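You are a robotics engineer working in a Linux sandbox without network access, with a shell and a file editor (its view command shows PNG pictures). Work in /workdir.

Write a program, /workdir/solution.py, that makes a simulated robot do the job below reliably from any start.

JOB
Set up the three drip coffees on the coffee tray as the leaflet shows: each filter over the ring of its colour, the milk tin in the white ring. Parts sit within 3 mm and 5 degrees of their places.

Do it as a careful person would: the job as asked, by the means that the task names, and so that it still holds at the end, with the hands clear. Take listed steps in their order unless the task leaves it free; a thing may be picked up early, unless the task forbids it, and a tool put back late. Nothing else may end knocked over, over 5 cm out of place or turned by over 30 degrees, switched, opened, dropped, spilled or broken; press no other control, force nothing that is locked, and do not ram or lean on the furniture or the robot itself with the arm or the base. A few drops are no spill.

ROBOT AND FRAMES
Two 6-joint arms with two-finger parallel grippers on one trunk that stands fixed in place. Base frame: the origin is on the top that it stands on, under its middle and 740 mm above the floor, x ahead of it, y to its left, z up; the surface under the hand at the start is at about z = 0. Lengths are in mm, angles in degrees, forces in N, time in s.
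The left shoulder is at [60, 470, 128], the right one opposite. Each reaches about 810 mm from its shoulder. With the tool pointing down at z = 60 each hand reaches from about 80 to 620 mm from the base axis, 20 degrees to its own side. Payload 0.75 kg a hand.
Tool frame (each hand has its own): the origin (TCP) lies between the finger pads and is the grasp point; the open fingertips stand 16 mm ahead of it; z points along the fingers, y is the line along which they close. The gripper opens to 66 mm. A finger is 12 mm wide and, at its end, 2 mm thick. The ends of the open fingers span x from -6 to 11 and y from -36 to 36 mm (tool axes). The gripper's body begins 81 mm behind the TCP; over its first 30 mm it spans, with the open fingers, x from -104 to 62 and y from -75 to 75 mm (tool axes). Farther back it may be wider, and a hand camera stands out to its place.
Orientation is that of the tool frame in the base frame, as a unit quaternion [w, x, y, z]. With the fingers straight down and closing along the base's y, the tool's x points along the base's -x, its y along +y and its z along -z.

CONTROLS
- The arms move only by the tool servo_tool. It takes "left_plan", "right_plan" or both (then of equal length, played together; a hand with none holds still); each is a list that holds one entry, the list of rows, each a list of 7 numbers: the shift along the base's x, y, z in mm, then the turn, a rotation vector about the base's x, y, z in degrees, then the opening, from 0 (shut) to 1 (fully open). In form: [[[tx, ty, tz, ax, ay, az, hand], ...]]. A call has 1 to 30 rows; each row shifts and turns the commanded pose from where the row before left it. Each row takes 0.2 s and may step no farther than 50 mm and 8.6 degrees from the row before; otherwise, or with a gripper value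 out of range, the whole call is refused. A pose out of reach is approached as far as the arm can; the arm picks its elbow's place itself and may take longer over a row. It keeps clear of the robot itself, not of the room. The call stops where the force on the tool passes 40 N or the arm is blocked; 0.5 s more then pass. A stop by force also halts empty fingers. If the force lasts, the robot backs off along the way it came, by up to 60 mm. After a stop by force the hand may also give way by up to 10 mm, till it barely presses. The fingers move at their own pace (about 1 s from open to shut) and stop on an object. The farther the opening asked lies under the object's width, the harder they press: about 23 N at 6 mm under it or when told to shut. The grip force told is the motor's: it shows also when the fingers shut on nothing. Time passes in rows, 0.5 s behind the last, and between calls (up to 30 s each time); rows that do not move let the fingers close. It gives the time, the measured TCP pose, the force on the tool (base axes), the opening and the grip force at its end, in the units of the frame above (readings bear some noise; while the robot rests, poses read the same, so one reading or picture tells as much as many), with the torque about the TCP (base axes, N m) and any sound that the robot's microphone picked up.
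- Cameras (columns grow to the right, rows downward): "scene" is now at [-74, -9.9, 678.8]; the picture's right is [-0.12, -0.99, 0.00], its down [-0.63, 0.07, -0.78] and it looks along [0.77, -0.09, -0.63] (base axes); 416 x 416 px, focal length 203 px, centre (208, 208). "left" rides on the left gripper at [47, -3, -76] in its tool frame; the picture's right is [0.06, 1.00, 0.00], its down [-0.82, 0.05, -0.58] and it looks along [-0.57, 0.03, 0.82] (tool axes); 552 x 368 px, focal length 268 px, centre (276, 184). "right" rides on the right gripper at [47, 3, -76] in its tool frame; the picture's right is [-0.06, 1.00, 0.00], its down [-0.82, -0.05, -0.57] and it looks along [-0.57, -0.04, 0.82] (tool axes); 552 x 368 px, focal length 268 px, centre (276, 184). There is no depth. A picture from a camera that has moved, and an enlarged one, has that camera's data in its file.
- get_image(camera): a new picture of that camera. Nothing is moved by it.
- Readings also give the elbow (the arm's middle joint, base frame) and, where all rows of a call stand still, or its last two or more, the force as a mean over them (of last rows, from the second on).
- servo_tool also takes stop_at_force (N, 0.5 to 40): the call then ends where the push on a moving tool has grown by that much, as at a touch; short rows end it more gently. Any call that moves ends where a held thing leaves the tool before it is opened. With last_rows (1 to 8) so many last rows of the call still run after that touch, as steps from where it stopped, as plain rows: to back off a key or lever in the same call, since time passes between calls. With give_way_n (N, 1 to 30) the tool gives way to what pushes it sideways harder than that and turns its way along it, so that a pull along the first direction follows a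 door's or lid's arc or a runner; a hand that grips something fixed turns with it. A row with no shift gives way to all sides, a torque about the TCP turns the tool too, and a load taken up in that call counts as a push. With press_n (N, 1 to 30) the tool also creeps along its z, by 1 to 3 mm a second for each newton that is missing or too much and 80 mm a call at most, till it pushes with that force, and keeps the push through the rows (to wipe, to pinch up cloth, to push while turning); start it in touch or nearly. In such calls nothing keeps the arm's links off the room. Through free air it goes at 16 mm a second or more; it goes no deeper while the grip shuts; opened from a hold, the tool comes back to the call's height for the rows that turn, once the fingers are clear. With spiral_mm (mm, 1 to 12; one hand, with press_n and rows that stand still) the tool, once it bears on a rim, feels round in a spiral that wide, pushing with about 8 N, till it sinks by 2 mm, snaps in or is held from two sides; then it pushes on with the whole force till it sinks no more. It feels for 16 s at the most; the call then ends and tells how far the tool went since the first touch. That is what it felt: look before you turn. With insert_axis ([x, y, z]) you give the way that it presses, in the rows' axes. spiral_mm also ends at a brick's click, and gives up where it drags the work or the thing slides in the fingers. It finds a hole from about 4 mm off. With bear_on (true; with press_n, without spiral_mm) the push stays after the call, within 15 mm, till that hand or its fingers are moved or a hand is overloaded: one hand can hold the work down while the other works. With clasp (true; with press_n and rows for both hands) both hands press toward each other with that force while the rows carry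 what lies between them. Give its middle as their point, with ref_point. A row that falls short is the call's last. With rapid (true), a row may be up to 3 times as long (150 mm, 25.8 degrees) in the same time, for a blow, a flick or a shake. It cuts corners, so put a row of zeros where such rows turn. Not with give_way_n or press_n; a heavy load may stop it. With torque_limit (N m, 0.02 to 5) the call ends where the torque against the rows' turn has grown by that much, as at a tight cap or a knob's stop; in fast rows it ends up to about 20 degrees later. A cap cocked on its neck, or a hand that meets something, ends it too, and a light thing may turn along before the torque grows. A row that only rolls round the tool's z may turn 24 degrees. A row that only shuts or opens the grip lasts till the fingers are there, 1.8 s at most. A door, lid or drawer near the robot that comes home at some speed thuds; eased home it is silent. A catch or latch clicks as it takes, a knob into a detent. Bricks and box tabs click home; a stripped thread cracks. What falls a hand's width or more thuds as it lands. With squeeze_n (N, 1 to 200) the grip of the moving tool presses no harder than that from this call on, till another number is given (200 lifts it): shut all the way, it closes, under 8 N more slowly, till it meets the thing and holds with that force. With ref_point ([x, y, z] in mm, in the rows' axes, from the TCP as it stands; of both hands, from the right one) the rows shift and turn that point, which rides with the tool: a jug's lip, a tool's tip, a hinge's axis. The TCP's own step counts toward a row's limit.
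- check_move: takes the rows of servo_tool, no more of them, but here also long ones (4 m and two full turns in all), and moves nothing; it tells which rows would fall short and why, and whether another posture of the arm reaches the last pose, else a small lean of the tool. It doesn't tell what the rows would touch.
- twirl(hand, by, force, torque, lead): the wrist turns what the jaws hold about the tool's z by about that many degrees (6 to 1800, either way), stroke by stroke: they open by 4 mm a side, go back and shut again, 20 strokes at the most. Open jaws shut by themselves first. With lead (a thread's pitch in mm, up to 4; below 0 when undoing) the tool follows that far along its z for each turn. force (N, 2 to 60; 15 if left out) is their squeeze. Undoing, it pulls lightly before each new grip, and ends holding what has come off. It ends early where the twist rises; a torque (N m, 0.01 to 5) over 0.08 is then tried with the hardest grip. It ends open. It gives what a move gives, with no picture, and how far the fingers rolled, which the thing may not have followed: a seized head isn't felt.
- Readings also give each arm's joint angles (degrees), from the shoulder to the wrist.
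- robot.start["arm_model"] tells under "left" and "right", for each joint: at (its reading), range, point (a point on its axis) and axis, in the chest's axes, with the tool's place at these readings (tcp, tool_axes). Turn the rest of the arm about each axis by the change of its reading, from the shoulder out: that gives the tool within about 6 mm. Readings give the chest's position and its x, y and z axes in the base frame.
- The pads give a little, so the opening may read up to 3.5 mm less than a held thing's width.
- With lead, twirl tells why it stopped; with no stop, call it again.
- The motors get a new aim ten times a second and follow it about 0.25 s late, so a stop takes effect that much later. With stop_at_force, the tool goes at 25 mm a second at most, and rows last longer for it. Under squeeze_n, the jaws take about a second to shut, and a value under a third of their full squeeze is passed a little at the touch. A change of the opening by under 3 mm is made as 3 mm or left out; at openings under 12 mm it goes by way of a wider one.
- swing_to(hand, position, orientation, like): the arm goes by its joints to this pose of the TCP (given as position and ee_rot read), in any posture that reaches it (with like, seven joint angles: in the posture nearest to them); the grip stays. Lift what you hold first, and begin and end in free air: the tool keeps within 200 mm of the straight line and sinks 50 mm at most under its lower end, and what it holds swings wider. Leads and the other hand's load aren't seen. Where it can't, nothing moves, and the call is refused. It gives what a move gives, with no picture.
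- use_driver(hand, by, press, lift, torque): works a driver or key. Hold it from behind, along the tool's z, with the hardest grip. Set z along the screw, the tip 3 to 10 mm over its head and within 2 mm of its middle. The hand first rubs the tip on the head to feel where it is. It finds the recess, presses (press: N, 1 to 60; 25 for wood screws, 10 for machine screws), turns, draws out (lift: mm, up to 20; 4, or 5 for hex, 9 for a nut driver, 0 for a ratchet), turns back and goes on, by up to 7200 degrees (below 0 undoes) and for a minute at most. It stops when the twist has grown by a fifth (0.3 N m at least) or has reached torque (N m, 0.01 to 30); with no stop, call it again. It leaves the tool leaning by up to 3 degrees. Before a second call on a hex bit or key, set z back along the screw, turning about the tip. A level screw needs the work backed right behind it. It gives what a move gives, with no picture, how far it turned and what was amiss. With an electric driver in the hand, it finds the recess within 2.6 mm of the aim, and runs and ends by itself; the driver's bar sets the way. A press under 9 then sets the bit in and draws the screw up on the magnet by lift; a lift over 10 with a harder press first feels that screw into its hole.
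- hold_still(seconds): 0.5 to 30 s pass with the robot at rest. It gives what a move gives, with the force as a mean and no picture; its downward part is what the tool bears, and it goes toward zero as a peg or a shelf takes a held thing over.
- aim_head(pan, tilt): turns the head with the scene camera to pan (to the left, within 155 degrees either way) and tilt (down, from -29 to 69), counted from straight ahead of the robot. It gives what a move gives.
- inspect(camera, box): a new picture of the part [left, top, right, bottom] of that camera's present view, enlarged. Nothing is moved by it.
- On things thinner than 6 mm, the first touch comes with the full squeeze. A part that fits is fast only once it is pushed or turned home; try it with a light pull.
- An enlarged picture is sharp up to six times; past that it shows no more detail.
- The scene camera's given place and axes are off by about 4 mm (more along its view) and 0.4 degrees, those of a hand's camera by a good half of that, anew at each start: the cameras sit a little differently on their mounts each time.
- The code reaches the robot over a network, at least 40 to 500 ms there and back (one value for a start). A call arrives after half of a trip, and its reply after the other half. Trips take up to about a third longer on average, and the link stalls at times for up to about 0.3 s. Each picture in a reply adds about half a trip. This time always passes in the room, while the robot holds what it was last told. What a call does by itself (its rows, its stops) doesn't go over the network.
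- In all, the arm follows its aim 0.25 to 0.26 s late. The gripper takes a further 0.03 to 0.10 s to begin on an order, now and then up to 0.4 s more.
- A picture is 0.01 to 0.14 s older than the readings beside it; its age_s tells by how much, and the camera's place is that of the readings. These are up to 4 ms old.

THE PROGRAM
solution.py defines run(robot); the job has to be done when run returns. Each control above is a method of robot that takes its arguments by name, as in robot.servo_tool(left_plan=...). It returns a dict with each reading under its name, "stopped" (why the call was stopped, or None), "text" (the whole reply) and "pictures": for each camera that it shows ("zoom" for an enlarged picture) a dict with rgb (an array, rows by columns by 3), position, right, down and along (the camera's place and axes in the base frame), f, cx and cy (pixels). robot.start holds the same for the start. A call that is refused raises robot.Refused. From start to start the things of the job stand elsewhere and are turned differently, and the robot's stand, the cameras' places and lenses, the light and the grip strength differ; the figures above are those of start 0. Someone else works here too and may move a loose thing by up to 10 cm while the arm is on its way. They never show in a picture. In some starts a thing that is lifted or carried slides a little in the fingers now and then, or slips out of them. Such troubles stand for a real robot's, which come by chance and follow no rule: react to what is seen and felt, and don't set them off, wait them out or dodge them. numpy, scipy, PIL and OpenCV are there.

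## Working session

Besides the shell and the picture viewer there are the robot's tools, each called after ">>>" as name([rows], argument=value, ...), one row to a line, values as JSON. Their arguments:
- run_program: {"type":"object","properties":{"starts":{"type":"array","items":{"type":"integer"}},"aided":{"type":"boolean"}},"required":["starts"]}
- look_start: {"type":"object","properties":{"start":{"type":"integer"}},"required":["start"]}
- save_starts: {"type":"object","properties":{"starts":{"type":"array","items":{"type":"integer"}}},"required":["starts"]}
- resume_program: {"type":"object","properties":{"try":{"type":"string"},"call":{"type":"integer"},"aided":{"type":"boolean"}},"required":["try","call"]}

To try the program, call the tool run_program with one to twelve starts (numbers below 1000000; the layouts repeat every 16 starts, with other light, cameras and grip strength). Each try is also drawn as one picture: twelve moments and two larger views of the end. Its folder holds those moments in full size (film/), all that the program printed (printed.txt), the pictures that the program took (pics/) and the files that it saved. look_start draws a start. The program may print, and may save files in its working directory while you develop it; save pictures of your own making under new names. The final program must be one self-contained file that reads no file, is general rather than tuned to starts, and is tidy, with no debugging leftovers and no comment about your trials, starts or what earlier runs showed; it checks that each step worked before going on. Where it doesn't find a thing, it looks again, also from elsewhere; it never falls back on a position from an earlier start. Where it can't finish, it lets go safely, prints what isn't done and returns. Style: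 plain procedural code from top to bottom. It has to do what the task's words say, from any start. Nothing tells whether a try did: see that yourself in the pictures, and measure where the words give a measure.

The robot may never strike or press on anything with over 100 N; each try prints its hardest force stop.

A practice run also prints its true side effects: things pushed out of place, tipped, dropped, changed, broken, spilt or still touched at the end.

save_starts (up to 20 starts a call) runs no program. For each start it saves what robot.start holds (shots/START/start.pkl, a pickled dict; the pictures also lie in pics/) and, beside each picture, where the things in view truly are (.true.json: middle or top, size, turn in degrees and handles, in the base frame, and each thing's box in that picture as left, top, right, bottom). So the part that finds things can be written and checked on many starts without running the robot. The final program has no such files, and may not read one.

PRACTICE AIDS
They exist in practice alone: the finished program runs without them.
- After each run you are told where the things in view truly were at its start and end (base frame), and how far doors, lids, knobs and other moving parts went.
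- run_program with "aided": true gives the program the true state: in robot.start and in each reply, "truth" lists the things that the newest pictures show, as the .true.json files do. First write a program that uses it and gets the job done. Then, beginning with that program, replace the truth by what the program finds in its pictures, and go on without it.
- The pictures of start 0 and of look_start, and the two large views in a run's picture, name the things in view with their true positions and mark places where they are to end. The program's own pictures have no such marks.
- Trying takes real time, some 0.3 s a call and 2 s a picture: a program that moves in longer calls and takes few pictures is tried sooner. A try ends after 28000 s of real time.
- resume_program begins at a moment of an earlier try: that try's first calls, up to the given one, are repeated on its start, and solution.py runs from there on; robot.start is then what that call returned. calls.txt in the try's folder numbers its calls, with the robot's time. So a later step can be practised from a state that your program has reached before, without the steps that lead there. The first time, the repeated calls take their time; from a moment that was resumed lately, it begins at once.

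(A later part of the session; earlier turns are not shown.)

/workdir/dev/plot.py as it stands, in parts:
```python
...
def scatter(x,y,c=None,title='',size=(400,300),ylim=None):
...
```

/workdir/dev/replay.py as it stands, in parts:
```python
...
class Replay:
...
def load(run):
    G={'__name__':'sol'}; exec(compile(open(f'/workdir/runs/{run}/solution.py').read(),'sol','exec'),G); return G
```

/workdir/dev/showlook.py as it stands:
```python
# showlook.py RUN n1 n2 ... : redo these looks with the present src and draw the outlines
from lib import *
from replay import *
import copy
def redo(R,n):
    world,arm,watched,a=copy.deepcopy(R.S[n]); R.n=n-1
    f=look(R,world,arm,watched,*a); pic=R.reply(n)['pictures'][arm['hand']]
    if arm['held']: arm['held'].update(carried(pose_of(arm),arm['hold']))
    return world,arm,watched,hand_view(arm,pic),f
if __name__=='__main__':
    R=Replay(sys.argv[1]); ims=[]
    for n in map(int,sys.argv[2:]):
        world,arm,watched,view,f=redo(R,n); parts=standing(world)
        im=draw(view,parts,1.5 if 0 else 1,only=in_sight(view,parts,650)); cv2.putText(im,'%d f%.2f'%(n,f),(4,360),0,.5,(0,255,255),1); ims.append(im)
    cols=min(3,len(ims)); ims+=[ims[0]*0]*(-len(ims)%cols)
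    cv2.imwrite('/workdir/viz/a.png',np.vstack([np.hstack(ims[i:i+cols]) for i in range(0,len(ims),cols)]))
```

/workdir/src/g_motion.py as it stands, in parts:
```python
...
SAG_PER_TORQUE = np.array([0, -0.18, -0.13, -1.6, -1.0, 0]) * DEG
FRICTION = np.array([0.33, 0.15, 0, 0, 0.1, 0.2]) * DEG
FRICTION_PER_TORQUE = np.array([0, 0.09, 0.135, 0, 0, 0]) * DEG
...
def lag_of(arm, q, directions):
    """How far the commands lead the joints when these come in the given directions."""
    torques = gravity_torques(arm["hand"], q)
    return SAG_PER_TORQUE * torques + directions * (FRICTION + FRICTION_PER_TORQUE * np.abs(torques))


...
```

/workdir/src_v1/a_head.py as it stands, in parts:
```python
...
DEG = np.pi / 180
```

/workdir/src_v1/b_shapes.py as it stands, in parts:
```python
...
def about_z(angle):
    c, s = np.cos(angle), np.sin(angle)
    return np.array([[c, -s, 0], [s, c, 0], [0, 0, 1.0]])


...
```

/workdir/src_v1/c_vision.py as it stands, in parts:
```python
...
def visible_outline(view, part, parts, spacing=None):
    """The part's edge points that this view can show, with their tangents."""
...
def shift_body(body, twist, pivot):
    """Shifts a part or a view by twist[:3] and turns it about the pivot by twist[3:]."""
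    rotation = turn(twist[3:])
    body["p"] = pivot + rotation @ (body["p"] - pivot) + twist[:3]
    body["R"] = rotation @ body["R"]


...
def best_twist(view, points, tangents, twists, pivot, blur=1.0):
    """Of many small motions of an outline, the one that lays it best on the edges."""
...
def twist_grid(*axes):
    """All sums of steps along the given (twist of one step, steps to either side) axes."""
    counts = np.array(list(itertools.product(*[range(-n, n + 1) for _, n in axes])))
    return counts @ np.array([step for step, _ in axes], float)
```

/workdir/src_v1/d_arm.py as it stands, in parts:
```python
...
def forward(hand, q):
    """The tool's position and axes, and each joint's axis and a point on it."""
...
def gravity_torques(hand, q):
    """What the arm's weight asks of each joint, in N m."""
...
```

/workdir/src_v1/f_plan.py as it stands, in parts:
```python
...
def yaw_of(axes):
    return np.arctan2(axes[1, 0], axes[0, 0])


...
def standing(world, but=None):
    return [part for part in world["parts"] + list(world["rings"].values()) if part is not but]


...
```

```bash
cd /workdir; cat > dev/t37.py <<'E'
import pickle,sys,numpy as np
np.set_printoptions(precision=2,suppress=True,linewidth=200,formatter={'float':lambda v:'%5.2f'%v})
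log=sum([pickle.load(open(f'/workdir/runs/{r}/log.pkl','rb')) for r in sys.argv[1:]],[])
tags=list(dict.fromkeys(l[1] for l in log))
for k in sorted({l[0] for l in log}):
    print('mode',k)
    for t in tags:
        if not any(l[0]==k and l[1]==t for l in log): continue
        E=np.array([l[5] for l in log if l[0]==k and l[1]==t]); T=np.array([l[6] for l in log if l[0]==k and l[1]==t])
        h=np.hypot(E[:,0],E[:,1])
        print('  %-3s mean'%t,E.mean(0),'sd',E.std(0),'P(xy<.7) %.2f max %.1f'%((h<.7).mean(),h.max()),'zmin %.1f'%E[:,2].min(),'tilt rms %.2f max %.2f'%(np.sqrt((T[:,:2]**2).sum(1).mean()),np.hypot(T[:,0],T[:,1]).max()))
E
python3 dev/t37.py 016_start3 016_start5
```

```text
mode 0
  a   mean [-0.11 -0.10 -0.46] sd [ 0.77  0.98  0.80] P(xy<.7) 0.12 max 2.3 zmin -2.2 tilt rms 0.21 max 0.39
  b   mean [-0.35 -0.25 -0.59] sd [ 0.77  0.61  1.35] P(xy<.7) 0.38 max 2.4 zmin -5.1 tilt rms 0.34 max 0.69
  n0  mean [-0.60 -0.03 -1.13] sd [ 0.65  0.48  1.76] P(xy<.7) 0.54 max 2.4 zmin -5.0 tilt rms 0.31 max 0.67
  n1  mean [-0.01  0.04 -1.50] sd [ 0.56  0.50  1.78] P(xy<.7) 0.50 max 1.4 zmin -4.7 tilt rms 0.30 max 0.51
  n2  mean [-0.22 -0.02 -2.61] sd [ 0.42  0.51  1.50] P(xy<.7) 0.62 max 1.4 zmin -5.6 tilt rms 0.32 max 0.58
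  n3  mean [ 0.27  0.01  0.39] sd [ 0.90  0.48  1.35] P(xy<.7) 0.46 max 2.4 zmin -2.5 tilt rms 0.45 max 0.80
  n4  mean [ 0.65 -0.01  1.77] sd [ 0.77  0.52  1.33] P(xy<.7) 0.42 max 2.4 zmin -2.5 tilt rms 0.41 max 0.82
  n5  mean [-0.17 -0.24 -0.71] sd [ 0.47  0.52  1.21] P(xy<.7) 0.50 max 1.3 zmin -2.9 tilt rms 0.42 max 0.82
  n6  mean [-0.32  0.09 -1.86] sd [ 0.71  0.63  1.21] P(xy<.7) 0.38 max 2.4 zmin -4.5 tilt rms 0.46 max 1.13
  n7  mean [-0.16  0.27 -2.34] sd [ 0.84  0.54  1.11] P(xy<.7) 0.50 max 2.1 zmin -4.6 tilt rms 0.44 max 0.87
  z   mean [-0.30  0.33 -2.60] sd [ 0.92  0.64  1.19] P(xy<.7) 0.33 max 2.3 zmin -4.8 tilt rms 0.43 max 0.87
mode 1
  a   mean [-0.16 -0.08 -0.71] sd [ 0.73  1.03  0.80] P(xy<.7) 0.12 max 2.3 zmin -2.3 tilt rms 0.25 max 0.43
  b   mean [-0.32 -0.10 -0.58] sd [ 0.80  0.54  1.39] P(xy<.7) 0.33 max 2.1 zmin -3.9 tilt rms 0.36 max 0.61
  n0  mean [-0.36 -0.23 -1.28] sd [ 0.54  0.51  1.51] P(xy<.7) 0.46 max 1.7 zmin -4.0 tilt rms 0.31 max 0.70
  n1  mean [-0.43 -0.25 -2.14] sd [ 0.48  0.47  1.70] P(xy<.7) 0.50 max 2.3 zmin -6.3 tilt rms 0.30 max 0.60
  n2  mean [-0.24 -0.29 -2.46] sd [ 0.41  0.29  1.80] P(xy<.7) 0.67 max 1.0 zmin -5.7 tilt rms 0.29 max 0.60
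  n3  mean [-0.21 -0.16 -0.32] sd [ 0.48  0.35  1.56] P(xy<.7) 0.71 max 1.6 zmin -5.1 tilt rms 0.38 max 0.85
  n4  mean [ 0.16 -0.03  0.79] sd [ 0.52  0.36  0.94] P(xy<.7) 0.71 max 1.3 zmin -1.3 tilt rms 0.38 max 0.97
  n5  mean [ 0.12  0.20 -0.22] sd [ 0.51  0.40  0.84] P(xy<.7) 0.71 max 1.3 zmin -2.0 tilt rms 0.41 max 0.96
  n6  mean [-0.28  0.06 -1.10] sd [ 0.57  0.40  1.34] P(xy<.7) 0.58 max 1.7 zmin -4.1 tilt rms 0.44 max 1.12
  n7  mean [-0.40  0.12 -1.95] sd [ 0.38  0.35  1.59] P(xy<.7) 0.62 max 1.2 zmin -5.5 tilt rms 0.46 max 0.90
  z   mean [-0.47  0.19 -2.18] sd [ 0.37  0.44  1.81] P(xy<.7) 0.46 max 1.5 zmin -5.5 tilt rms 0.49 max 0.82
mode 2
  a   mean [-0.15  0.01 -0.39] sd [ 0.70  1.06  0.72] P(xy<.7) 0.21 max 2.4 zmin -1.7 tilt rms 0.27 max 0.54
  b   mean [-0.34 -0.16 -0.83] sd [ 0.75  0.70  1.18] P(xy<.7) 0.38 max 2.6 zmin -2.7 tilt rms 0.34 max 0.72
  n0  mean [-0.53 -0.28 -0.87] sd [ 1.06  0.69  0.90] P(xy<.7) 0.25 max 2.2 zmin -2.1 tilt rms 0.34 max 0.60
  n1  mean [-0.25 -0.15 -1.29] sd [ 0.81  0.56  1.56] P(xy<.7) 0.46 max 2.5 zmin -6.0 tilt rms 0.48 max 1.02
  n2  mean [ 0.04 -0.12 -1.35] sd [ 0.98  0.45  1.83] P(xy<.7) 0.29 max 2.1 zmin -6.1 tilt rms 0.46 max 0.90
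  n3  mean [-0.17  0.29 -0.51] sd [ 0.84  0.61  1.45] P(xy<.7) 0.42 max 2.4 zmin -3.0 tilt rms 0.69 max 1.35
  n4  mean [-0.31  0.09 -1.02] sd [ 0.92  0.40  2.07] P(xy<.7) 0.50 max 2.7 zmin -8.7 tilt rms 0.96 max 2.19
  n5  mean [-0.44 -0.05 -1.76] sd [ 1.02  0.49  1.73] P(xy<.7) 0.33 max 2.9 zmin -6.6 tilt rms 0.97 max 1.49
  n6  mean [-0.08 -0.09 -1.67] sd [ 0.95  0.55  1.96] P(xy<.7) 0.42 max 3.0 zmin -7.0 tilt rms 0.91 max 1.93
  n7  mean [-0.18  0.00 -1.84] sd [ 0.91  0.52  2.25] P(xy<.7) 0.42 max 1.9 zmin -8.3 tilt rms 0.96 max 1.68
  z   mean [-0.19 -0.02 -1.77] sd [ 1.00  0.58  2.32] P(xy<.7) 0.38 max 2.1 zmin -8.4 tilt rms 0.95 max 1.79
mode 3
  a   mean [-0.19  0.01 -0.35] sd [ 0.75  1.19  0.78] P(xy<.7) 0.25 max 2.4 zmin -1.4 tilt rms 0.27 max 0.53
  b   mean [-0.20 -0.25 -0.75] sd [ 0.95  0.70  0.80] P(xy<.7) 0.46 max 3.1 zmin -2.5 tilt rms 0.34 max 0.64
  n0  mean [-0.12  0.09 -0.31] sd [ 0.74  0.67  0.81] P(xy<.7) 0.25 max 1.6 zmin -2.5 tilt rms 0.49 max 1.08
  n1  mean [-0.22  0.06 -0.67] sd [ 0.78  0.43  1.20] P(xy<.7) 0.38 max 1.6 zmin -3.4 tilt rms 0.50 max 1.32
  n2  mean [-0.06  0.16 -1.15] sd [ 0.64  0.49  1.74] P(xy<.7) 0.42 max 1.8 zmin -6.9 tilt rms 0.49 max 1.14
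  n3  mean [ 0.07 -0.04  0.08] sd [ 1.02  0.37  1.70] P(xy<.7) 0.33 max 1.9 zmin -4.4 tilt rms 0.61 max 1.08
  n4  mean [-0.04  0.03 -0.21] sd [ 0.59  0.32  1.27] P(xy<.7) 0.79 max 1.8 zmin -3.1 tilt rms 0.87 max 1.55
  n5  mean [-0.74 -0.12 -1.03] sd [ 0.56  0.41  0.91] P(xy<.7) 0.42 max 1.7 zmin -3.2 tilt rms 1.07 max 1.91
  n6  mean [-0.21 -0.17 -1.01] sd [ 0.74  0.38  1.52] P(xy<.7) 0.67 max 2.5 zmin -5.1 tilt rms 0.93 max 1.44
  n7  mean [-0.19 -0.06 -1.14] sd [ 0.75  0.44  1.65] P(xy<.7) 0.58 max 1.9 zmin -5.1 tilt rms 0.93 max 1.91
  z   mean [-0.11 -0.14 -0.98] sd [ 0.91  0.48  1.74] P(xy<.7) 0.42 max 2.1 zmin -5.1 tilt rms 0.90 max 1.91
```

```bash
cd /workdir; cat > dev/t38.py <<'E'
from lib import *
np.set_printoptions(precision=2,suppress=True,linewidth=200,formatter={'float':lambda v:'%6.2f'%v})
log=pickle.load(open('/workdir/runs/016_start3/log.pkl','rb'))
seqs=[log[i:i+11] for i in range(0,len(log),11)]
worst=sorted(seqs,key=lambda s:min(l[5][2] for l in s))
for s in worst[:3]+[w for w in worst if w[0][0]<2][:2]:
    print('mode',s[0][0],s[0][2:5],'q',s[0][7]/DEG)
    q0=s[1][7]
    for l in s:
        lag=lag_of({'hand':l[2]},l[7],0)
        print('  %-3s'%l[1],'e',l[5],'q',(l[7]-q0)[:5]/DEG,'c-sag',(l[8]-lag-q0)[:5]/DEG)
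E
cd dev; python3 t38.py
```

```text
mode 2 ('right', 185, 28) q [ 40.06  32.22  53.09   0.20  59.06  -0.17]
  a   e [ -0.05  -0.01  -0.70] q [ -0.02   0.55  -3.79   0.06   3.60] c-sag [ -0.29   1.32  -4.24  -0.15   3.40]
  b   e [ -0.15   0.05   1.10] q [  0.00   0.00   0.00   0.00   0.00] c-sag [  0.37  -0.62   0.24  -0.15   0.18]
  n0  e [  0.22  -0.18  -0.90] q [  0.00   0.09   0.41  -0.07  -0.49] c-sag [  0.00   1.26   0.00  -0.16   0.18]
  n1  e [ -2.44   0.53  -6.00] q [ -0.01   0.37   0.46   0.17   0.37] c-sag [  0.00   0.09   0.41  -0.11   0.44]
  n2  e [ -0.24  -0.74  -4.50] q [ -0.03   0.32   0.55  -0.14  -0.42] c-sag [ -0.01   0.37   0.46  -0.26  -0.52]
  n3  e [  1.81   0.10   0.20] q [ -0.01   0.36   0.57   0.08  -1.07] c-sag [ -0.03   0.32   0.55  -0.03  -0.59]
  n4  e [ -1.66   0.02  -2.40] q [  0.01   0.64   0.80  -0.06  -0.16] c-sag [ -0.01   1.80   0.57  -0.08   0.24]
  n5  e [ -0.73  -0.72  -2.50] q [ -0.04   0.68   0.84  -0.09  -0.48] c-sag [  0.01   0.64   0.80  -0.08  -0.48]
  n6  e [  0.33   1.63  -1.70] q [ -0.01   0.69   0.81   0.58  -0.78] c-sag [ -0.04   0.68   0.84   0.14  -0.71]
  n7  e [ -0.05   0.36  -2.00] q [ -0.02   0.71   0.78   0.19  -0.62] c-sag [ -0.01   0.69   0.81  -0.39  -0.41]
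  z   e [ -0.29  -0.06  -2.40] q [ -0.04   0.63   1.00   0.13  -0.79] c-sag [ -0.01   0.68   0.81  -0.39  -0.41]
mode 1 ('right', 185, 19) q [ 46.98  22.32  65.16   0.64  69.67  -0.65]
  a   e [ -0.90  -0.41  -0.90] q [ -0.06  -0.38  -2.84   0.26   2.50] c-sag [ -0.11   0.74  -4.12  -0.39   2.99]
  b   e [ -1.52  -0.80  -3.90] q [  0.00   0.00   0.00   0.00   0.00] c-sag [  0.55   0.66   0.07  -0.38  -0.12]
  n0  e [ -0.05  -0.18  -2.70] q [  0.10  -0.05   0.15  -0.09  -0.58] c-sag [  0.63   0.72   0.39  -0.48  -0.64]
  n1  e [ -0.05  -0.18  -3.00] q [  0.10  -0.05   0.21  -0.09  -0.63] c-sag [  0.68   0.69   0.41  -0.60  -0.69]
  n2  e [ -0.12  -0.10  -3.20] q [  0.11  -0.06   0.27  -0.09  -0.68] c-sag [  0.72   0.69   0.44  -0.71  -0.72]
  n3  e [  0.20   0.35   0.30] q [  0.12  -0.03   0.33  -0.01  -0.83] c-sag [  0.77   0.69   0.63  -0.82  -0.94]
  n4  e [ -0.48   0.57  -0.70] q [  0.18  -0.04   1.26  -0.09  -1.60] c-sag [  0.80   0.78   1.24  -0.96  -1.51]
  n5  e [  0.35   0.43  -1.20] q [  0.29   0.03   1.29  -0.46  -1.85] c-sag [  0.82   0.74   1.41  -1.08  -1.77]
  n6  e [ -0.59  -0.49  -4.10] q [  0.31  -0.04   1.91  -0.79  -2.26] c-sag [  0.86   0.77   1.41  -1.26  -1.52]
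  n7  e [  0.10  -0.33  -4.20] q [  0.35   0.02   1.88  -0.85  -2.40] c-sag [  0.87   0.76   1.73  -1.22  -2.14]
  z   e [ -0.07  -0.16  -4.60] q [  0.35   0.06   1.86  -0.80  -2.33] c-sag [  0.87   0.76   1.73  -1.22  -2.14]
mode 0 ('left', 185, 24) q [-50.21  26.20  59.55  -0.16  68.78  -0.10]
  a   e [ -0.57   1.49  -0.20] q [  0.21   0.46  -3.60  -0.05   3.26] c-sag [  0.33   1.35  -4.26   0.11   3.17]
  b   e [ -1.35  -0.38   1.00] q [  0.00   0.00   0.00   0.00   0.00] c-sag [ -0.33   0.30   0.09   0.11  -0.00]
  n0  e [  0.17  -0.62   1.50] q [  0.00   0.01   0.21  -0.08  -0.63] c-sag [ -0.33   0.30   0.58   0.23  -0.86]
  n1  e [  0.33  -0.75   1.50] q [ -0.01   0.04   0.15  -0.07  -0.61] c-sag [ -0.33   0.30   0.85   0.41  -1.07]
  n2  e [  0.10   0.37  -1.50] q [ -0.05   0.11   0.56   0.38  -0.94] c-sag [ -0.33   0.30   1.11   0.63  -1.23]
  n3  e [ -0.33   0.49  -0.10] q [ -0.02   0.01   1.23   0.30  -1.50] c-sag [ -0.33   0.30   1.57   0.51  -1.66]
  n4  e [ -0.05   0.52   1.40] q [ -0.01   0.08   1.60   0.30  -1.94] c-sag [ -0.33   0.30   2.35   0.37  -2.53]
  n5  e [ -0.32   0.35  -1.10] q [ -0.03   0.02   2.16   0.31  -2.45] c-sag [ -0.33   0.30   2.62   0.21  -2.82]
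  n6  e [ -0.32  -0.52  -4.50] q [ -0.02   0.05   2.77   0.03  -3.08] c-sag [ -0.33   0.30   2.64   0.11  -2.94]
  n7  e [ -0.38  -0.58  -4.60] q [ -0.02   0.02   2.83  -0.01  -3.13] c-sag [ -0.33   0.30   2.67   0.27  -3.06]
  z   e [ -0.37  -0.72  -4.60] q [ -0.03   0.03   2.83  -0.01  -3.12] c-sag [ -0.33   0.30   2.67   0.27  -3.06]
mode 1 ('right', 185, 19) q [ 46.98  22.32  65.16   0.64  69.67  -0.65]
  a   e [ -0.90  -0.41  -0.90] q [ -0.06  -0.38  -2.84   0.26   2.50] c-sag [ -0.11   0.74  -4.12  -0.39   2.99]
  b   e [ -1.52  -0.80  -3.90] q [  0.00   0.00   0.00   0.00   0.00] c-sag [  0.55   0.66   0.07  -0.38  -0.12]
  n0  e [ -0.05  -0.18  -2.70] q [  0.10  -0.05   0.15  -0.09  -0.58] c-sag [  0.63   0.72   0.39  -0.48  -0.64]
  n1  e [ -0.05  -0.18  -3.00] q [  0.10  -0.05   0.21  -0.09  -0.63] c-sag [  0.68   0.69   0.41  -0.60  -0.69]
  n2  e [ -0.12  -0.10  -3.20] q [  0.11  -0.06   0.27  -0.09  -0.68] c-sag [  0.72   0.69   0.44  -0.71  -0.72]
  n3  e [  0.20   0.35   0.30] q [  0.12  -0.03   0.33  -0.01  -0.83] c-sag [  0.77   0.69   0.63  -0.82  -0.94]
  n4  e [ -0.48   0.57  -0.70] q [  0.18  -0.04   1.26  -0.09  -1.60] c-sag [  0.80   0.78   1.24  -0.96  -1.51]
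  n5  e [  0.35   0.43  -1.20] q [  0.29   0.03   1.29  -0.46  -1.85] c-sag [  0.82   0.74   1.41  -1.08  -1.77]
  n6  e [ -0.59  -0.49  -4.10] q [  0.31  -0.04   1.91  -0.79  -2.26] c-sag [  0.86   0.77   1.41  -1.26  -1.52]
  n7  e [  0.10  -0.33  -4.20] q [  0.35   0.02   1.88  -0.85  -2.40] c-sag [  0.87   0.76   1.73  -1.22  -2.14]
  z   e [ -0.07  -0.16  -4.60] q [  0.35   0.06   1.86  -0.80  -2.33] c-sag [  0.87   0.76   1.73  -1.22  -2.14]
mode 0 ('left', 185, 24) q [-50.21  26.20  59.55  -0.16  68.78  -0.10]
  a   e [ -0.57   1.49  -0.20] q [  0.21   0.46  -3.60  -0.05   3.26] c-sag [  0.33   1.35  -4.26   0.11   3.17]
  b   e [ -1.35  -0.38   1.00] q [  0.00   0.00   0.00   0.00   0.00] c-sag [ -0.33   0.30   0.09   0.11  -0.00]
  n0  e [  0.17  -0.62   1.50] q [  0.00   0.01   0.21  -0.08  -0.63] c-sag [ -0.33   0.30   0.58   0.23  -0.86]
  n1  e [  0.33  -0.75   1.50] q [ -0.01   0.04   0.15  -0.07  -0.61] c-sag [ -0.33   0.30   0.85   0.41  -1.07]
  n2  e [  0.10   0.37  -1.50] q [ -0.05   0.11   0.56   0.38  -0.94] c-sag [ -0.33   0.30   1.11   0.63  -1.23]
  n3  e [ -0.33   0.49  -0.10] q [ -0.02   0.01   1.23   0.30  -1.50] c-sag [ -0.33   0.30   1.57   0.51  -1.66]
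  n4  e [ -0.05   0.52   1.40] q [ -0.01   0.08   1.60   0.30  -1.94] c-sag [ -0.33   0.30   2.35   0.37  -2.53]
  n5  e [ -0.32   0.35  -1.10] q [ -0.03   0.02   2.16   0.31  -2.45] c-sag [ -0.33   0.30   2.62   0.21  -2.82]
  n6  e [ -0.32  -0.52  -4.50] q [ -0.02   0.05   2.77   0.03  -3.08] c-sag [ -0.33   0.30   2.64   0.11  -2.94]
  n7  e [ -0.38  -0.58  -4.60] q [ -0.02   0.02   2.83  -0.01  -3.13] c-sag [ -0.33   0.30   2.67   0.27  -3.06]
  z   e [ -0.37  -0.72  -4.60] q [ -0.03   0.03   2.83  -0.01  -3.12] c-sag [ -0.33   0.30   2.67   0.27  -3.06]
```

```bash
cd /workdir; cat > dev/t39.py <<'E'
from lib import *
np.set_printoptions(precision=2,suppress=True,linewidth=200,formatter={'float':lambda v:'%6.2f'%v})
log=sum([pickle.load(open(f'/workdir/runs/016_start{s}/log.pkl','rb')) for s in (3,5)],[])
X=[];Y=[]
for a,b in zip(log,log[1:]):
    if not b[1].startswith('n'): continue
    sag=lag_of({'hand':b[2]},b[7],0)
    Y.append((b[7]+sag-b[8])/DEG)                      # residual now
    X.append(np.r_[(a[7]+sag-b[8])/DEG,(a[8]-b[8])/DEG,1])   # measured seed error, previous command error
X=np.array(X);Y=np.array(Y)
for j in range(6):
    w,*_=np.linalg.lstsq(X,Y[:,j],rcond=None); print(j,'sd %.2f -> %.2f'%(Y[:,j].std(),(Y[:,j]-X@w).std()),'q',w[:6],'c',w[6:12],'%.2f'%w[12])
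print(np.corrcoef(Y.T))
import plot
print(plot.scatter.__code__.co_varnames[:plot.scatter.__code__.co_argcount])
E
cd dev; python3 t39.py; cat plot.py; python3 -c "
import pickle
s=pickle.load(open('/workdir/shots/0/start.pkl','rb')); 
for j in s['arm_model']['right']['joints'] if 'joints' in s['arm_model']['right'] else s['arm_model']['right'].items(): print(j)"
```

```text
0 sd 0.27 -> 0.04 q [  0.93   0.00   0.00   0.01   0.00   0.01] c [  0.00  -0.00  -0.00  -0.00  -0.01  -0.01] 0.00
1 sd 0.54 -> 0.11 q [  0.05   0.87   0.01   0.05  -0.06  -0.01] c [ -0.04  -0.07  -0.03  -0.04   0.05   0.02] 0.00
2 sd 0.27 -> 0.18 q [ -0.07  -0.01   0.65  -0.12   0.05  -0.03] c [  0.14  -0.02  -0.29   0.10  -0.12   0.08] 0.06
3 sd 0.37 -> 0.17 q [ -0.11   0.01  -0.02   0.75  -0.02  -0.04] c [ -0.01  -0.04   0.10  -0.55   0.08   0.01] 0.03
4 sd 0.30 -> 0.24 q [  0.13   0.01  -0.02   0.00   0.40  -0.00] c [ -0.06   0.10   0.09  -0.04  -0.09  -0.07] -0.10
5 sd 0.45 -> 0.19 q [  0.14  -0.01   0.01  -0.17   0.01   0.63] c [  0.04   0.01  -0.07   0.37  -0.04  -0.01] -0.02
[[  1.00  -0.23   0.21  -0.64   0.14   0.60]
 [ -0.23   1.00  -0.35   0.20   0.22  -0.17]
 [  0.21  -0.35   1.00  -0.20  -0.56   0.17]
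 [ -0.64   0.20  -0.20   1.00  -0.13  -0.80]
 [  0.14   0.22  -0.56  -0.13   1.00   0.13]
 [  0.60  -0.17   0.17  -0.80   0.13   1.00]]
('x', 'y', 'c', 'title', 'size', 'ylim')
import numpy as np,cv2
def scatter(x,y,c=None,title='',size=(400,300),ylim=None):
    w,h=size; im=np.full((h,w,3),255,np.uint8); x,y=np.asarray(x,float),np.asarray(y,float)
    x0,x1=x.min(),x.max()+1e-9; y0,y1=ylim or np.percentile(y,[.3,99.7])
    X=lambda v:int(40+(v-x0)/(x1-x0)*(w-50)); Y=lambda v:int(h-20-(v-y0)/(y1-y0+1e-9)*(h-40))
    def ticks(a,b):
        s=10**np.floor(np.log10((b-a)/4+1e-12)); s*=[k for k in(1,2,5,10) if (b-a)/(s*k)<9][0]; return np.arange(np.ceil(a/s),np.floor(b/s)+1)*s
    for t in ticks(x0,x1): cv2.line(im,(X(t),20),(X(t),h-20),(220,)*3); cv2.putText(im,'%g'%round(t,4),(X(t)-10,h-5),0,.35,(0,0,0))
    for t in ticks(y0,y1): cv2.line(im,(40,Y(t)),(w,Y(t)),(220,)*3); cv2.putText(im,'%g'%round(t,4),(2,Y(t)+4),0,.35,(0,0,0))
    pal=[(200,0,0),(0,0,220),(0,150,0),(0,160,220),(180,0,180),(0,0,0)]
    for k in range(len(x)): cv2.circle(im,(X(x[k]),Y(y[k])),1,pal[0 if c is None else int(c[k])%6],-1)
    cv2.putText(im,title,(45,14),0,.45,(0,0,0)); return im
def sheet(ims,cols,f='/workdir/viz/a.png'):
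    ims=ims+[ims[0]*0]*(-len(ims)%cols); cv2.imwrite(f,np.vstack([np.hstack(ims[i:i+cols]) for i in range(0,len(ims),cols)]))
('at', [40.44, 6.31, 0.0, 83.55, 0.05, 91.33, 40.01])
('range', [[-175.0, 175.0], [-104.0, 70.0], [0.0, 0.0], [2.0, 178.0], [-175.0, 175.0], [-105.0, 126.0], [-175.0, 175.0]])
('point', [[60.0, -470.0, -48.0], [60.0, -470.0, 0.0], [60.0, -470.0, 0.0], [130.2, -410.2, 291.7], [282.4, -280.5, 292.1], [358.5, -215.6, 292.4], [356.8, -217.0, 187.6]])
('axis', [[0.0, 0.0, 1.0], [-0.6486, 0.7611, 0.0], [0.0, 0.0, 0.0], [-0.6486, 0.7611, 0.0], [0.7611, 0.6486, 0.0023], [-0.6487, 0.7611, 0.0009], [-0.0165, -0.0129, -0.9998]])
('slides', [False, False, False, False, False, False, False])
('tcp', [355.3, -218.2, 92.7])
('tool_axes', [[-0.9999, -0.0066, 0.0158], [-0.0068, 0.9999, -0.0128], [-0.0157, -0.0129, -0.9998]])
```

```bash
cd /workdir; cat > dev/t40.py <<'E'
from lib import *
import sys
np.set_printoptions(precision=3,suppress=True,linewidth=200)
log=sum([pickle.load(open(f'/workdir/runs/016_start{s}/log.pkl','rb')) for s in (3,5)],[])
seqs=[log[i:i+11] for i in range(0,len(log),11)]
Q=np.array([[l[7] for l in s[:10]] for s in seqs]); C=np.array([[l[8] for l in s[:10]] for s in seqs])
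J=[];G=[]
for s in seqs:
    p,R,ax,pts=forward(s[0][2],s[5][7]); J.append(np.c_[np.cross(ax,p-pts)/1000,ax].T); G.append(gravity_torques(s[0][2],s[5][7]))
J=np.array(J);G=np.array(G)
sag=SAG_PER_TORQUE*G; fr=FRICTION+FRICTION_PER_TORQUE*np.abs(G)
def solve(seed,c,w,lam,tp,tr,kmin,kmax):
    W=np.r_[1,1,1,w,w,w][:,None]*J
    P=W.transpose(0,2,1)@np.linalg.inv(W@W.transpose(0,2,1)+lam**2*np.eye(6))@W
    d=seed-c
    for k in range(kmax):
        e=(J@d[...,None])[...,0]; go=(np.linalg.norm(e[:,:3],axis=1)>tp)|(np.linalg.norm(e[:,3:],axis=1)>tr)|(k<kmin)
        if not go.any(): break
        d=d-go[:,None]*(P@d[...,None])[...,0]
    return c+d
def cost(mode,w,lam,tp,tr,kmin,kmax=40,full=False):
    aim=C[:,1].copy(); E=[]
    for i in range(2,10):
        aim=solve(Q[:,i-1] if mode=='meas' else aim,C[:,i],w,lam,tp,tr,kmin,kmax) if mode!='exact' else C[:,i]
        pred=np.clip(Q[:,i-1],aim-sag-fr,aim-sag+fr); E.append((Q[:,i]-pred)/DEG)
    E=np.array(E[1:]); E=E-E.mean((0,1))
    return np.sqrt((E**2).mean((0,1)))
print('exact',cost('exact',1,1,1,1,1))
for mode in('meas','prev'):
    res=[]
    for w in (.1,.2,.3,.5,1):
      for lam in (.01,.02,.03,.05,.07,.1,.15,.2):
        for tp in (.0005,.001,.002,.003):
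          for tr in (.005,.01,.0175,.035):
            for kmin in (0,1):
                e=cost(mode,w,lam,tp,tr,kmin); res.append((np.linalg.norm(e),w,lam,tp,tr,kmin,e))
    res.sort(key=lambda r:r[0])
    for r in res[:6]: print(mode,'%.3f'%r[0],r[1:])
E
cd dev; OMP_NUM_THREADS=1 python3 t40.py
```

```text
exact [0.092 0.11  0.193 0.367 0.267 0.339]
meas 0.506 (0.2, 0.2, 0.0005, 0.01, 0, array([0.056, 0.108, 0.23 , 0.23 , 0.284, 0.234]))
meas 0.506 (0.2, 0.2, 0.0005, 0.01, 1, array([0.056, 0.108, 0.23 , 0.23 , 0.284, 0.234]))
meas 0.506 (0.1, 0.05, 0.0005, 0.01, 0, array([0.056, 0.109, 0.243, 0.223, 0.294, 0.215]))
meas 0.506 (0.1, 0.05, 0.0005, 0.01, 1, array([0.056, 0.109, 0.243, 0.223, 0.294, 0.215]))
meas 0.506 (0.1, 0.05, 0.001, 0.01, 1, array([0.056, 0.109, 0.243, 0.223, 0.294, 0.215]))
meas 0.506 (0.1, 0.05, 0.002, 0.01, 1, array([0.056, 0.109, 0.243, 0.223, 0.294, 0.215]))
prev 0.587 (0.1, 0.03, 0.002, 0.005, 0, array([0.082, 0.113, 0.217, 0.337, 0.272, 0.301]))
prev 0.588 (0.1, 0.03, 0.003, 0.005, 0, array([0.081, 0.114, 0.218, 0.335, 0.277, 0.299]))
prev 0.588 (0.1, 0.02, 0.002, 0.01, 0, array([0.079, 0.112, 0.207, 0.334, 0.284, 0.303]))
prev 0.588 (0.1, 0.02, 0.002, 0.005, 0, array([0.084, 0.111, 0.204, 0.345, 0.264, 0.31 ]))
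prev 0.590 (0.2, 0.03, 0.002, 0.01, 0, array([0.079, 0.112, 0.205, 0.336, 0.283, 0.306]))
prev 0.590 (0.1, 0.02, 0.003, 0.005, 0, array([0.083, 0.111, 0.206, 0.344, 0.27 , 0.307]))
```

```bash
cd /workdir
grep -n -A14 "MOVE.*chamber" runs/014_start13/notes.txt | grep -E "MOVE|look" | cut -c1-150 | tail -22
```

```text
36- 95    look f0.77 d[ 0.9 -0.5 -0.1] [ 0.  -0.  -0.1] lid 0.78/112 [-0.4  0.   0.6] [-0.  -0.1 -0. ]
39-102    look f0.32 d[-0.   0.1  0.2] [-0.  -0.1  0. ] held 0.71 [-0.   0.1 -0.6] [-0.3  0.3  0.1] w14.7
143:289 MOVE t596 chamber:teal [ 493. -468.    8.] -> teal right lean 19 take -48 put 15 cost 4
144-291    look f0.86 d[ 0.3  0.5 -0.2] [-0.  0. -0.] chamber 0.90/194 [-0.5 -0.2 -0.1] [-0.2 -0.  -0.2]
147-296    look f0.78 d[ 0.1 -0.1  0.2] [-0.  0. -0.] held 0.79 [-0.  -0.2 -0.3] [ 0.   0.1 -0.4] w55.8
148-300    look f0.72 d[-0.1 -0.5 -0.1] [-0.  -0.1  0. ] held 0.85 [ 0.1  0.2 -0.1] [-0.1  0.3  0.5] w55.8 plate 0.77/68 [ 0.3  0.1 -0.1] [ 0.  0. -0.
151-303    look f0.70 d[-0.2  0.1  0.1] [0. 0. 0.] held 0.89 [ 0.1  0.  -0.1] [0.  0.2 0. ] w55.8
152-306    look f0.85 d[-0.   0.1  0. ] [ 0. -0.  0.] chamber 0.93/185 [0.  0.3 0.3] [0.1 0.2 0.4]
154:306 MOVE t631 chamber:gold [ 373. -244.    8.] -> gold right lean 19 take -36 put 13 cost 2
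155-308    look f0.89 d[ 0.4  0.2 -0.1] [-0.  0. -0.] chamber 0.96/201 [-0.7 -0.5  0.6] [ 0.1 -0.   0.1]
158-316    look f0.77 d[0.1 0.2 0. ] [0. 0. 0.] held 0.95 [ 0.1 -0.1  0.1] [-0.1  0.1 -0.1] w56.2
159-319    look f0.74 d[-0.  -0.  -0.2] [ 0.  0. -0.] held 0.86 [ 0.1  0.1 -0.1] [-0.1  0.1  0.3] w56.2 plate 0.91/55 [-0.2  0.2  0.3] [-0. -0. -0.]
162-326    look f0.81 d[0.  0.1 0. ] [ 0.  -0.1  0. ] held 0.88 [-0.1  0.1  0. ] [-0.1 -0.1 -0.1] w56.2
163-329    look f0.82 d[ 0.1 -0.5  0.5] [-0.1 -0.  -0.1] chamber 0.91/180 [-0.1 -0.  -0.4] [-0.   0.1  0. ]
165:329 MOVE t673 chamber:red [ 558. -416.    8.] -> red right lean 8 take 0 put 0 cost 0
166-332    look f0.89 d[-0.  -0.  -0.2] [-0.  0.  0.] chamber 0.97/179 [0.2 0.1 0.4] [ 0.1 -0.  -0. ]
169-337    look f0.41 d[-0.   0.1  0. ] [ 0. -0.  0.] held 0.92 [-0. -0. -0.] [-0.   0.2  0.3] w56.3
170-340    look f0.81 d[-0.3  0.  -0.4] [0. 0. 0.] held 0.76 [0.1 0.3 0.9] [-0.4 -0.  -0.5] w55.7 plate 0.87/109 [-0.  -0.1  0.2] [ 0.  0. -0.]
173-346    look f0.82 d[ 0.  -0.1  0.1] [ 0.  0. -0.] held 0.77 [ 0.2 -0.1 -0.1] [ 0.1  0.2 -0. ] w55.7
174-349    look f0.84 d[-0.1  0.1  0.3] [ 0.1 -0.   0. ] chamber 0.82/177 [0.1 0.4 0.4] [0.3 0.3 0.3]
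176-349 MOVE t711 disc: [ 505. -226.    8.] -> teal right lean 28 take 12 put 0 cost 6
177-351    look f0.77 d[ 0.2  0.1 -0.4] [-0.1  0.   0. ] disc 0.94/96 [-0.3 -0.3 -0.1] [-0.  0. -0.]
```

```bash
cd /workdir/dev; OMP_NUM_THREADS=1 python3 showlook.py 014_start13 332 337 340 349 300 319
```

```text
(no output)
```

View /workdir/viz/a.png

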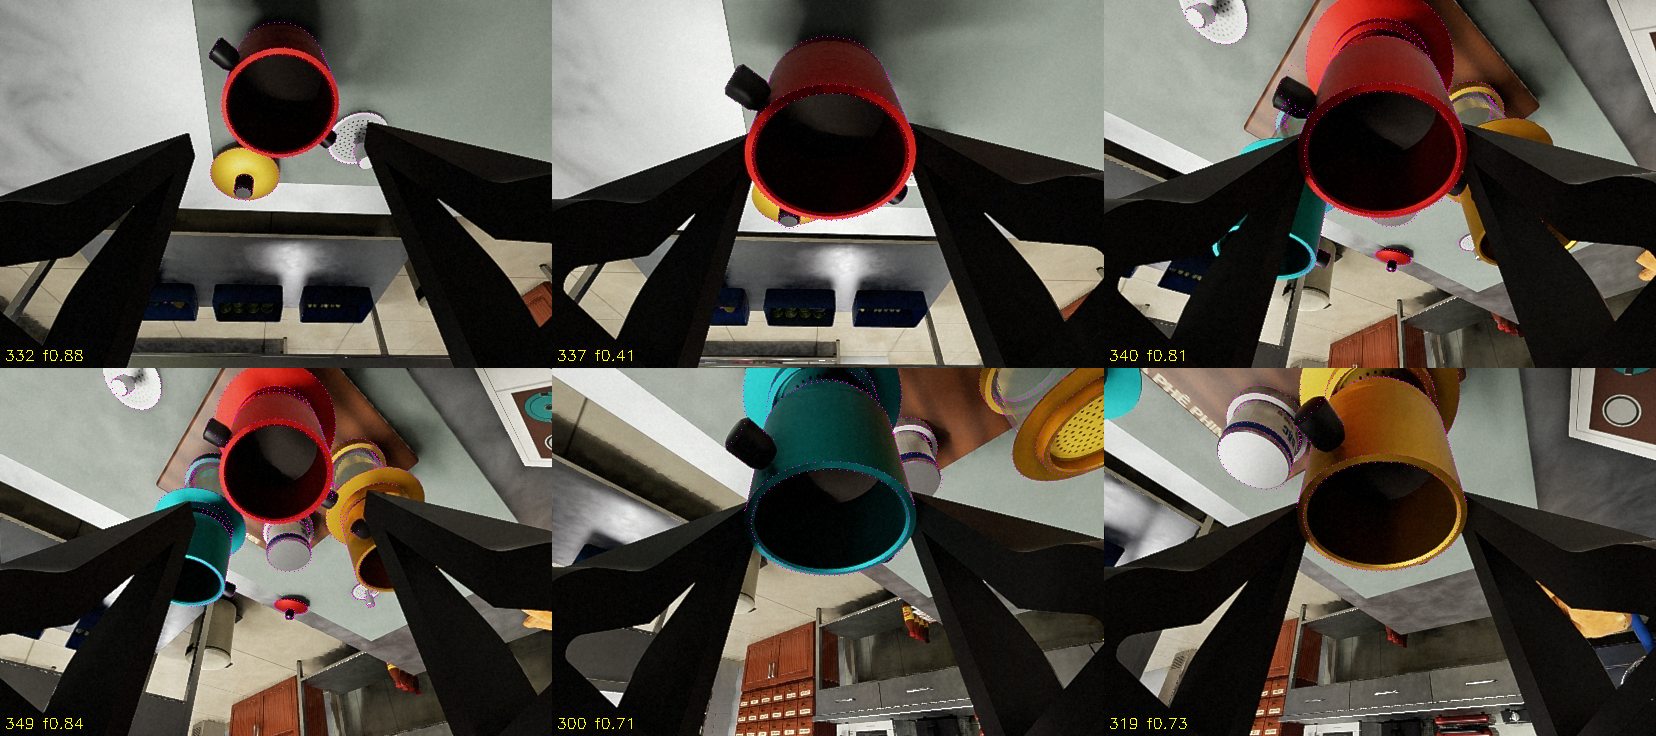

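```bash
cd /workdir/dev; cat > t41.py <<'E'
from showlook import *
def follow_handles(view, part, parts):
    for step, steps in ((1.5, 16), (0.4, 6)):
        points, tangents = visible_outline(view, part, parts, 1.0)
        own = np.linalg.norm(((points - part["p"]) @ part["R"])[:, :2], axis=1) > 30
        if own.sum() < 15:
            return 0
        twists = twist_grid((np.r_[0, 0, 0, step * DEG * part["R"][:, 2]], steps))
        twist, score = best_twist(view, points[own], tangents[own], twists, part["p"], 1.2)
        if score < 0.15:
            return score
        shift_body(part, twist, part["p"])
    return score
rng=np.random.default_rng(0)
for run in ['014_start%d'%s for s in (3,5,6,7,13,14)]:
    R=Replay(run); out=[]
    for n,(world,arm,watched,a) in R.S.items():
        ch=arm['held'] if arm['held'] and arm['held']['kind']=='chamber' else watched if watched and watched['kind']=='chamber' and not arm['held'] else None
        if ch is None: continue
        world,arm,watched,view,f=redo(R,n); part=arm['held'] or watched
        tr=[t for t in R.L[n][2].get('truth',[]) if t['name']==part['colour']+' filter chamber']
        if not tr: continue
        err=lambda p:(yaw_of(p['R'])/DEG-tr[0]['yaw']+90)%180-90
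        res=[]
        for d in (0,-14,14):
            p=dict(part,R=part['R']@about_z(d*DEG)); s=follow_handles(view,p,standing(world,part)); res.append(err(p))
        out.append('%s%.0f>%.0f,%.0f,%.0f(%.2f)'%('h' if arm['held'] else 'w',err(part),*res,s))
    print(run,' '.join(out))
E
OMP_NUM_THREADS=1 python3 t41.py
```

```text
014_start3 w-0>0,0,0(0.47) h0>-0,-0,-0(0.54) h-0>-0,-0,0(0.49) h0>0,-0,0(0.49) w0>0,1,0(0.53) w0>0,0,-0(0.33) h0>-0,-0,-0(0.40) h0>-0,-0,-0(0.41) h0>-0,-0,0(0.42) w0>0,-0,0(0.39) w1>1,1,1(0.35) h-0>0,-0,0(0.29) h0>0,0,1(0.28) h0>1,0,1(0.30) w0>1,1,1(0.35)
014_start5 w0>1,1,1(0.54) h0>0,0,0(0.59) h0>0,0,1(0.50) h0>0,0,0(0.48) w0>1,0,1(0.51) w0>0,0,0(0.31) h1>1,1,1(0.37) h0>0,0,0(0.33) h0>0,0,-0(0.36) w-0>-0,-0,-0(0.39) w0>0,0,0(0.44) h1>1,1,0(0.41) h1>0,1,1(0.40) h1>1,0,0(0.40) w-0>1,1,0(0.47)
014_start6 w-0>-0,-0,0(0.48) h0>0,0,1(0.52) h0>0,-0,0(0.49) h-0>0,-0,0(0.50) w0>0,-0,1(0.48) w-0>-0,-0,-0(0.39) h0>0,-0,-0(0.36) h3>-1,-1,-1(0.36) h2>-1,-1,-0(0.38) h3>-0,-1,-1(0.38) w1>0,0,0(0.42) w1>1,1,1(0.34) h-0>-0,-0,-1(0.36) h1>1,0,-0(0.29) h0>-0,-0,-0(0.26) w-0>-0,0,-0(0.34)
014_start7 w-0>-0,-0,-0(0.30) h-0>-0,-1,-0(0.33) h-0>-0,-15,-0(0.32) h-0>-0,-0,-0(0.33) w-1>-1,-0,-0(0.37) w-0>0,1,0(0.41) h-0>-0,-0,-1(0.44) h-0>-0,-0,0(0.42) h-0>-0,-0,-0(0.38) w-0>-0,-0,-0(0.37) w0>1,0,1(0.38) h-1>-1,-1,-0(0.37) h-0>-0,-0,0(0.37) h1>0,0,0(0.38) w0>0,0,1(0.36) w-0>-0,-0,-1(0.40) h-0>-0,-0,-0(0.44) h0>0,0,0(0.45) h-0>-0,-0,-0(0.41) h-0>-0,-0,-0(0.43) w-0>-0,-0,-0(0.41) w-0>-0,-1,-0(0.50) h-0>-0,0,-0(0.53) h-0>-0,0,-0(0.42) h0>0,0,-0(0.46) w0>0,1,0(0.45)
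014_start13 w0>-0,0,-0(0.39) h1>-0,0,0(0.29) h-0>-0,-0,-1(0.34) h0>-0,-0,-0(0.33) w-1>-1,-1,-1(0.42) w-1>0,0,0(0.42) h-0>-0,1,0(0.51) h-1>-0,-0,-0(0.50) h-0>0,0,-0(0.52) w-0>-0,-0,-0(0.44) w-1>-0,-0,-0(0.37) h-0>-0,-0,-0(0.40) h-0>-0,-0,-1(0.45) h-0>-0,-0,-0(0.43) w0>0,1,0(0.47) w0>0,1,0(0.31) h0>0,0,0(0.32) h-0>-1,-1,-1(0.35) h0>-0,0,-0(0.35) w0>0,0,-0(0.42) w-1>-1,-1,-0(0.49) h-1>-1,-1,-1(0.54) h-8>-0,-0,0(0.54) h-7>0,0,1(0.53) w-7>1,1,1(0.53)
014_start14 w1>-0,-0,-0(0.38) h0>0,0,-0(0.46) h0>0,0,0(0.52) h0>0,0,0(0.52) w0>0,1,0(0.42) w-2>-1,-1,-0(0.45) h-0>-0,0,-0(0.64) h-0>0,0,-0(0.57) h-0>-0,0,-0(0.56) w-0>0,0,0(0.54) w-0>-0,-0,0(0.34) h-0>-0,-0,-1(0.39) h0>0,-0,-0(0.38) h-0>-0,-0,-0(0.39) w-0>-0,0,-0(0.41) w0>0,0,1(0.41) h-1>-0,-0,-1(0.37) h-1>0,-0,-1(0.36) h-0>1,1,1(0.38) w1>1,1,1(0.43)
```

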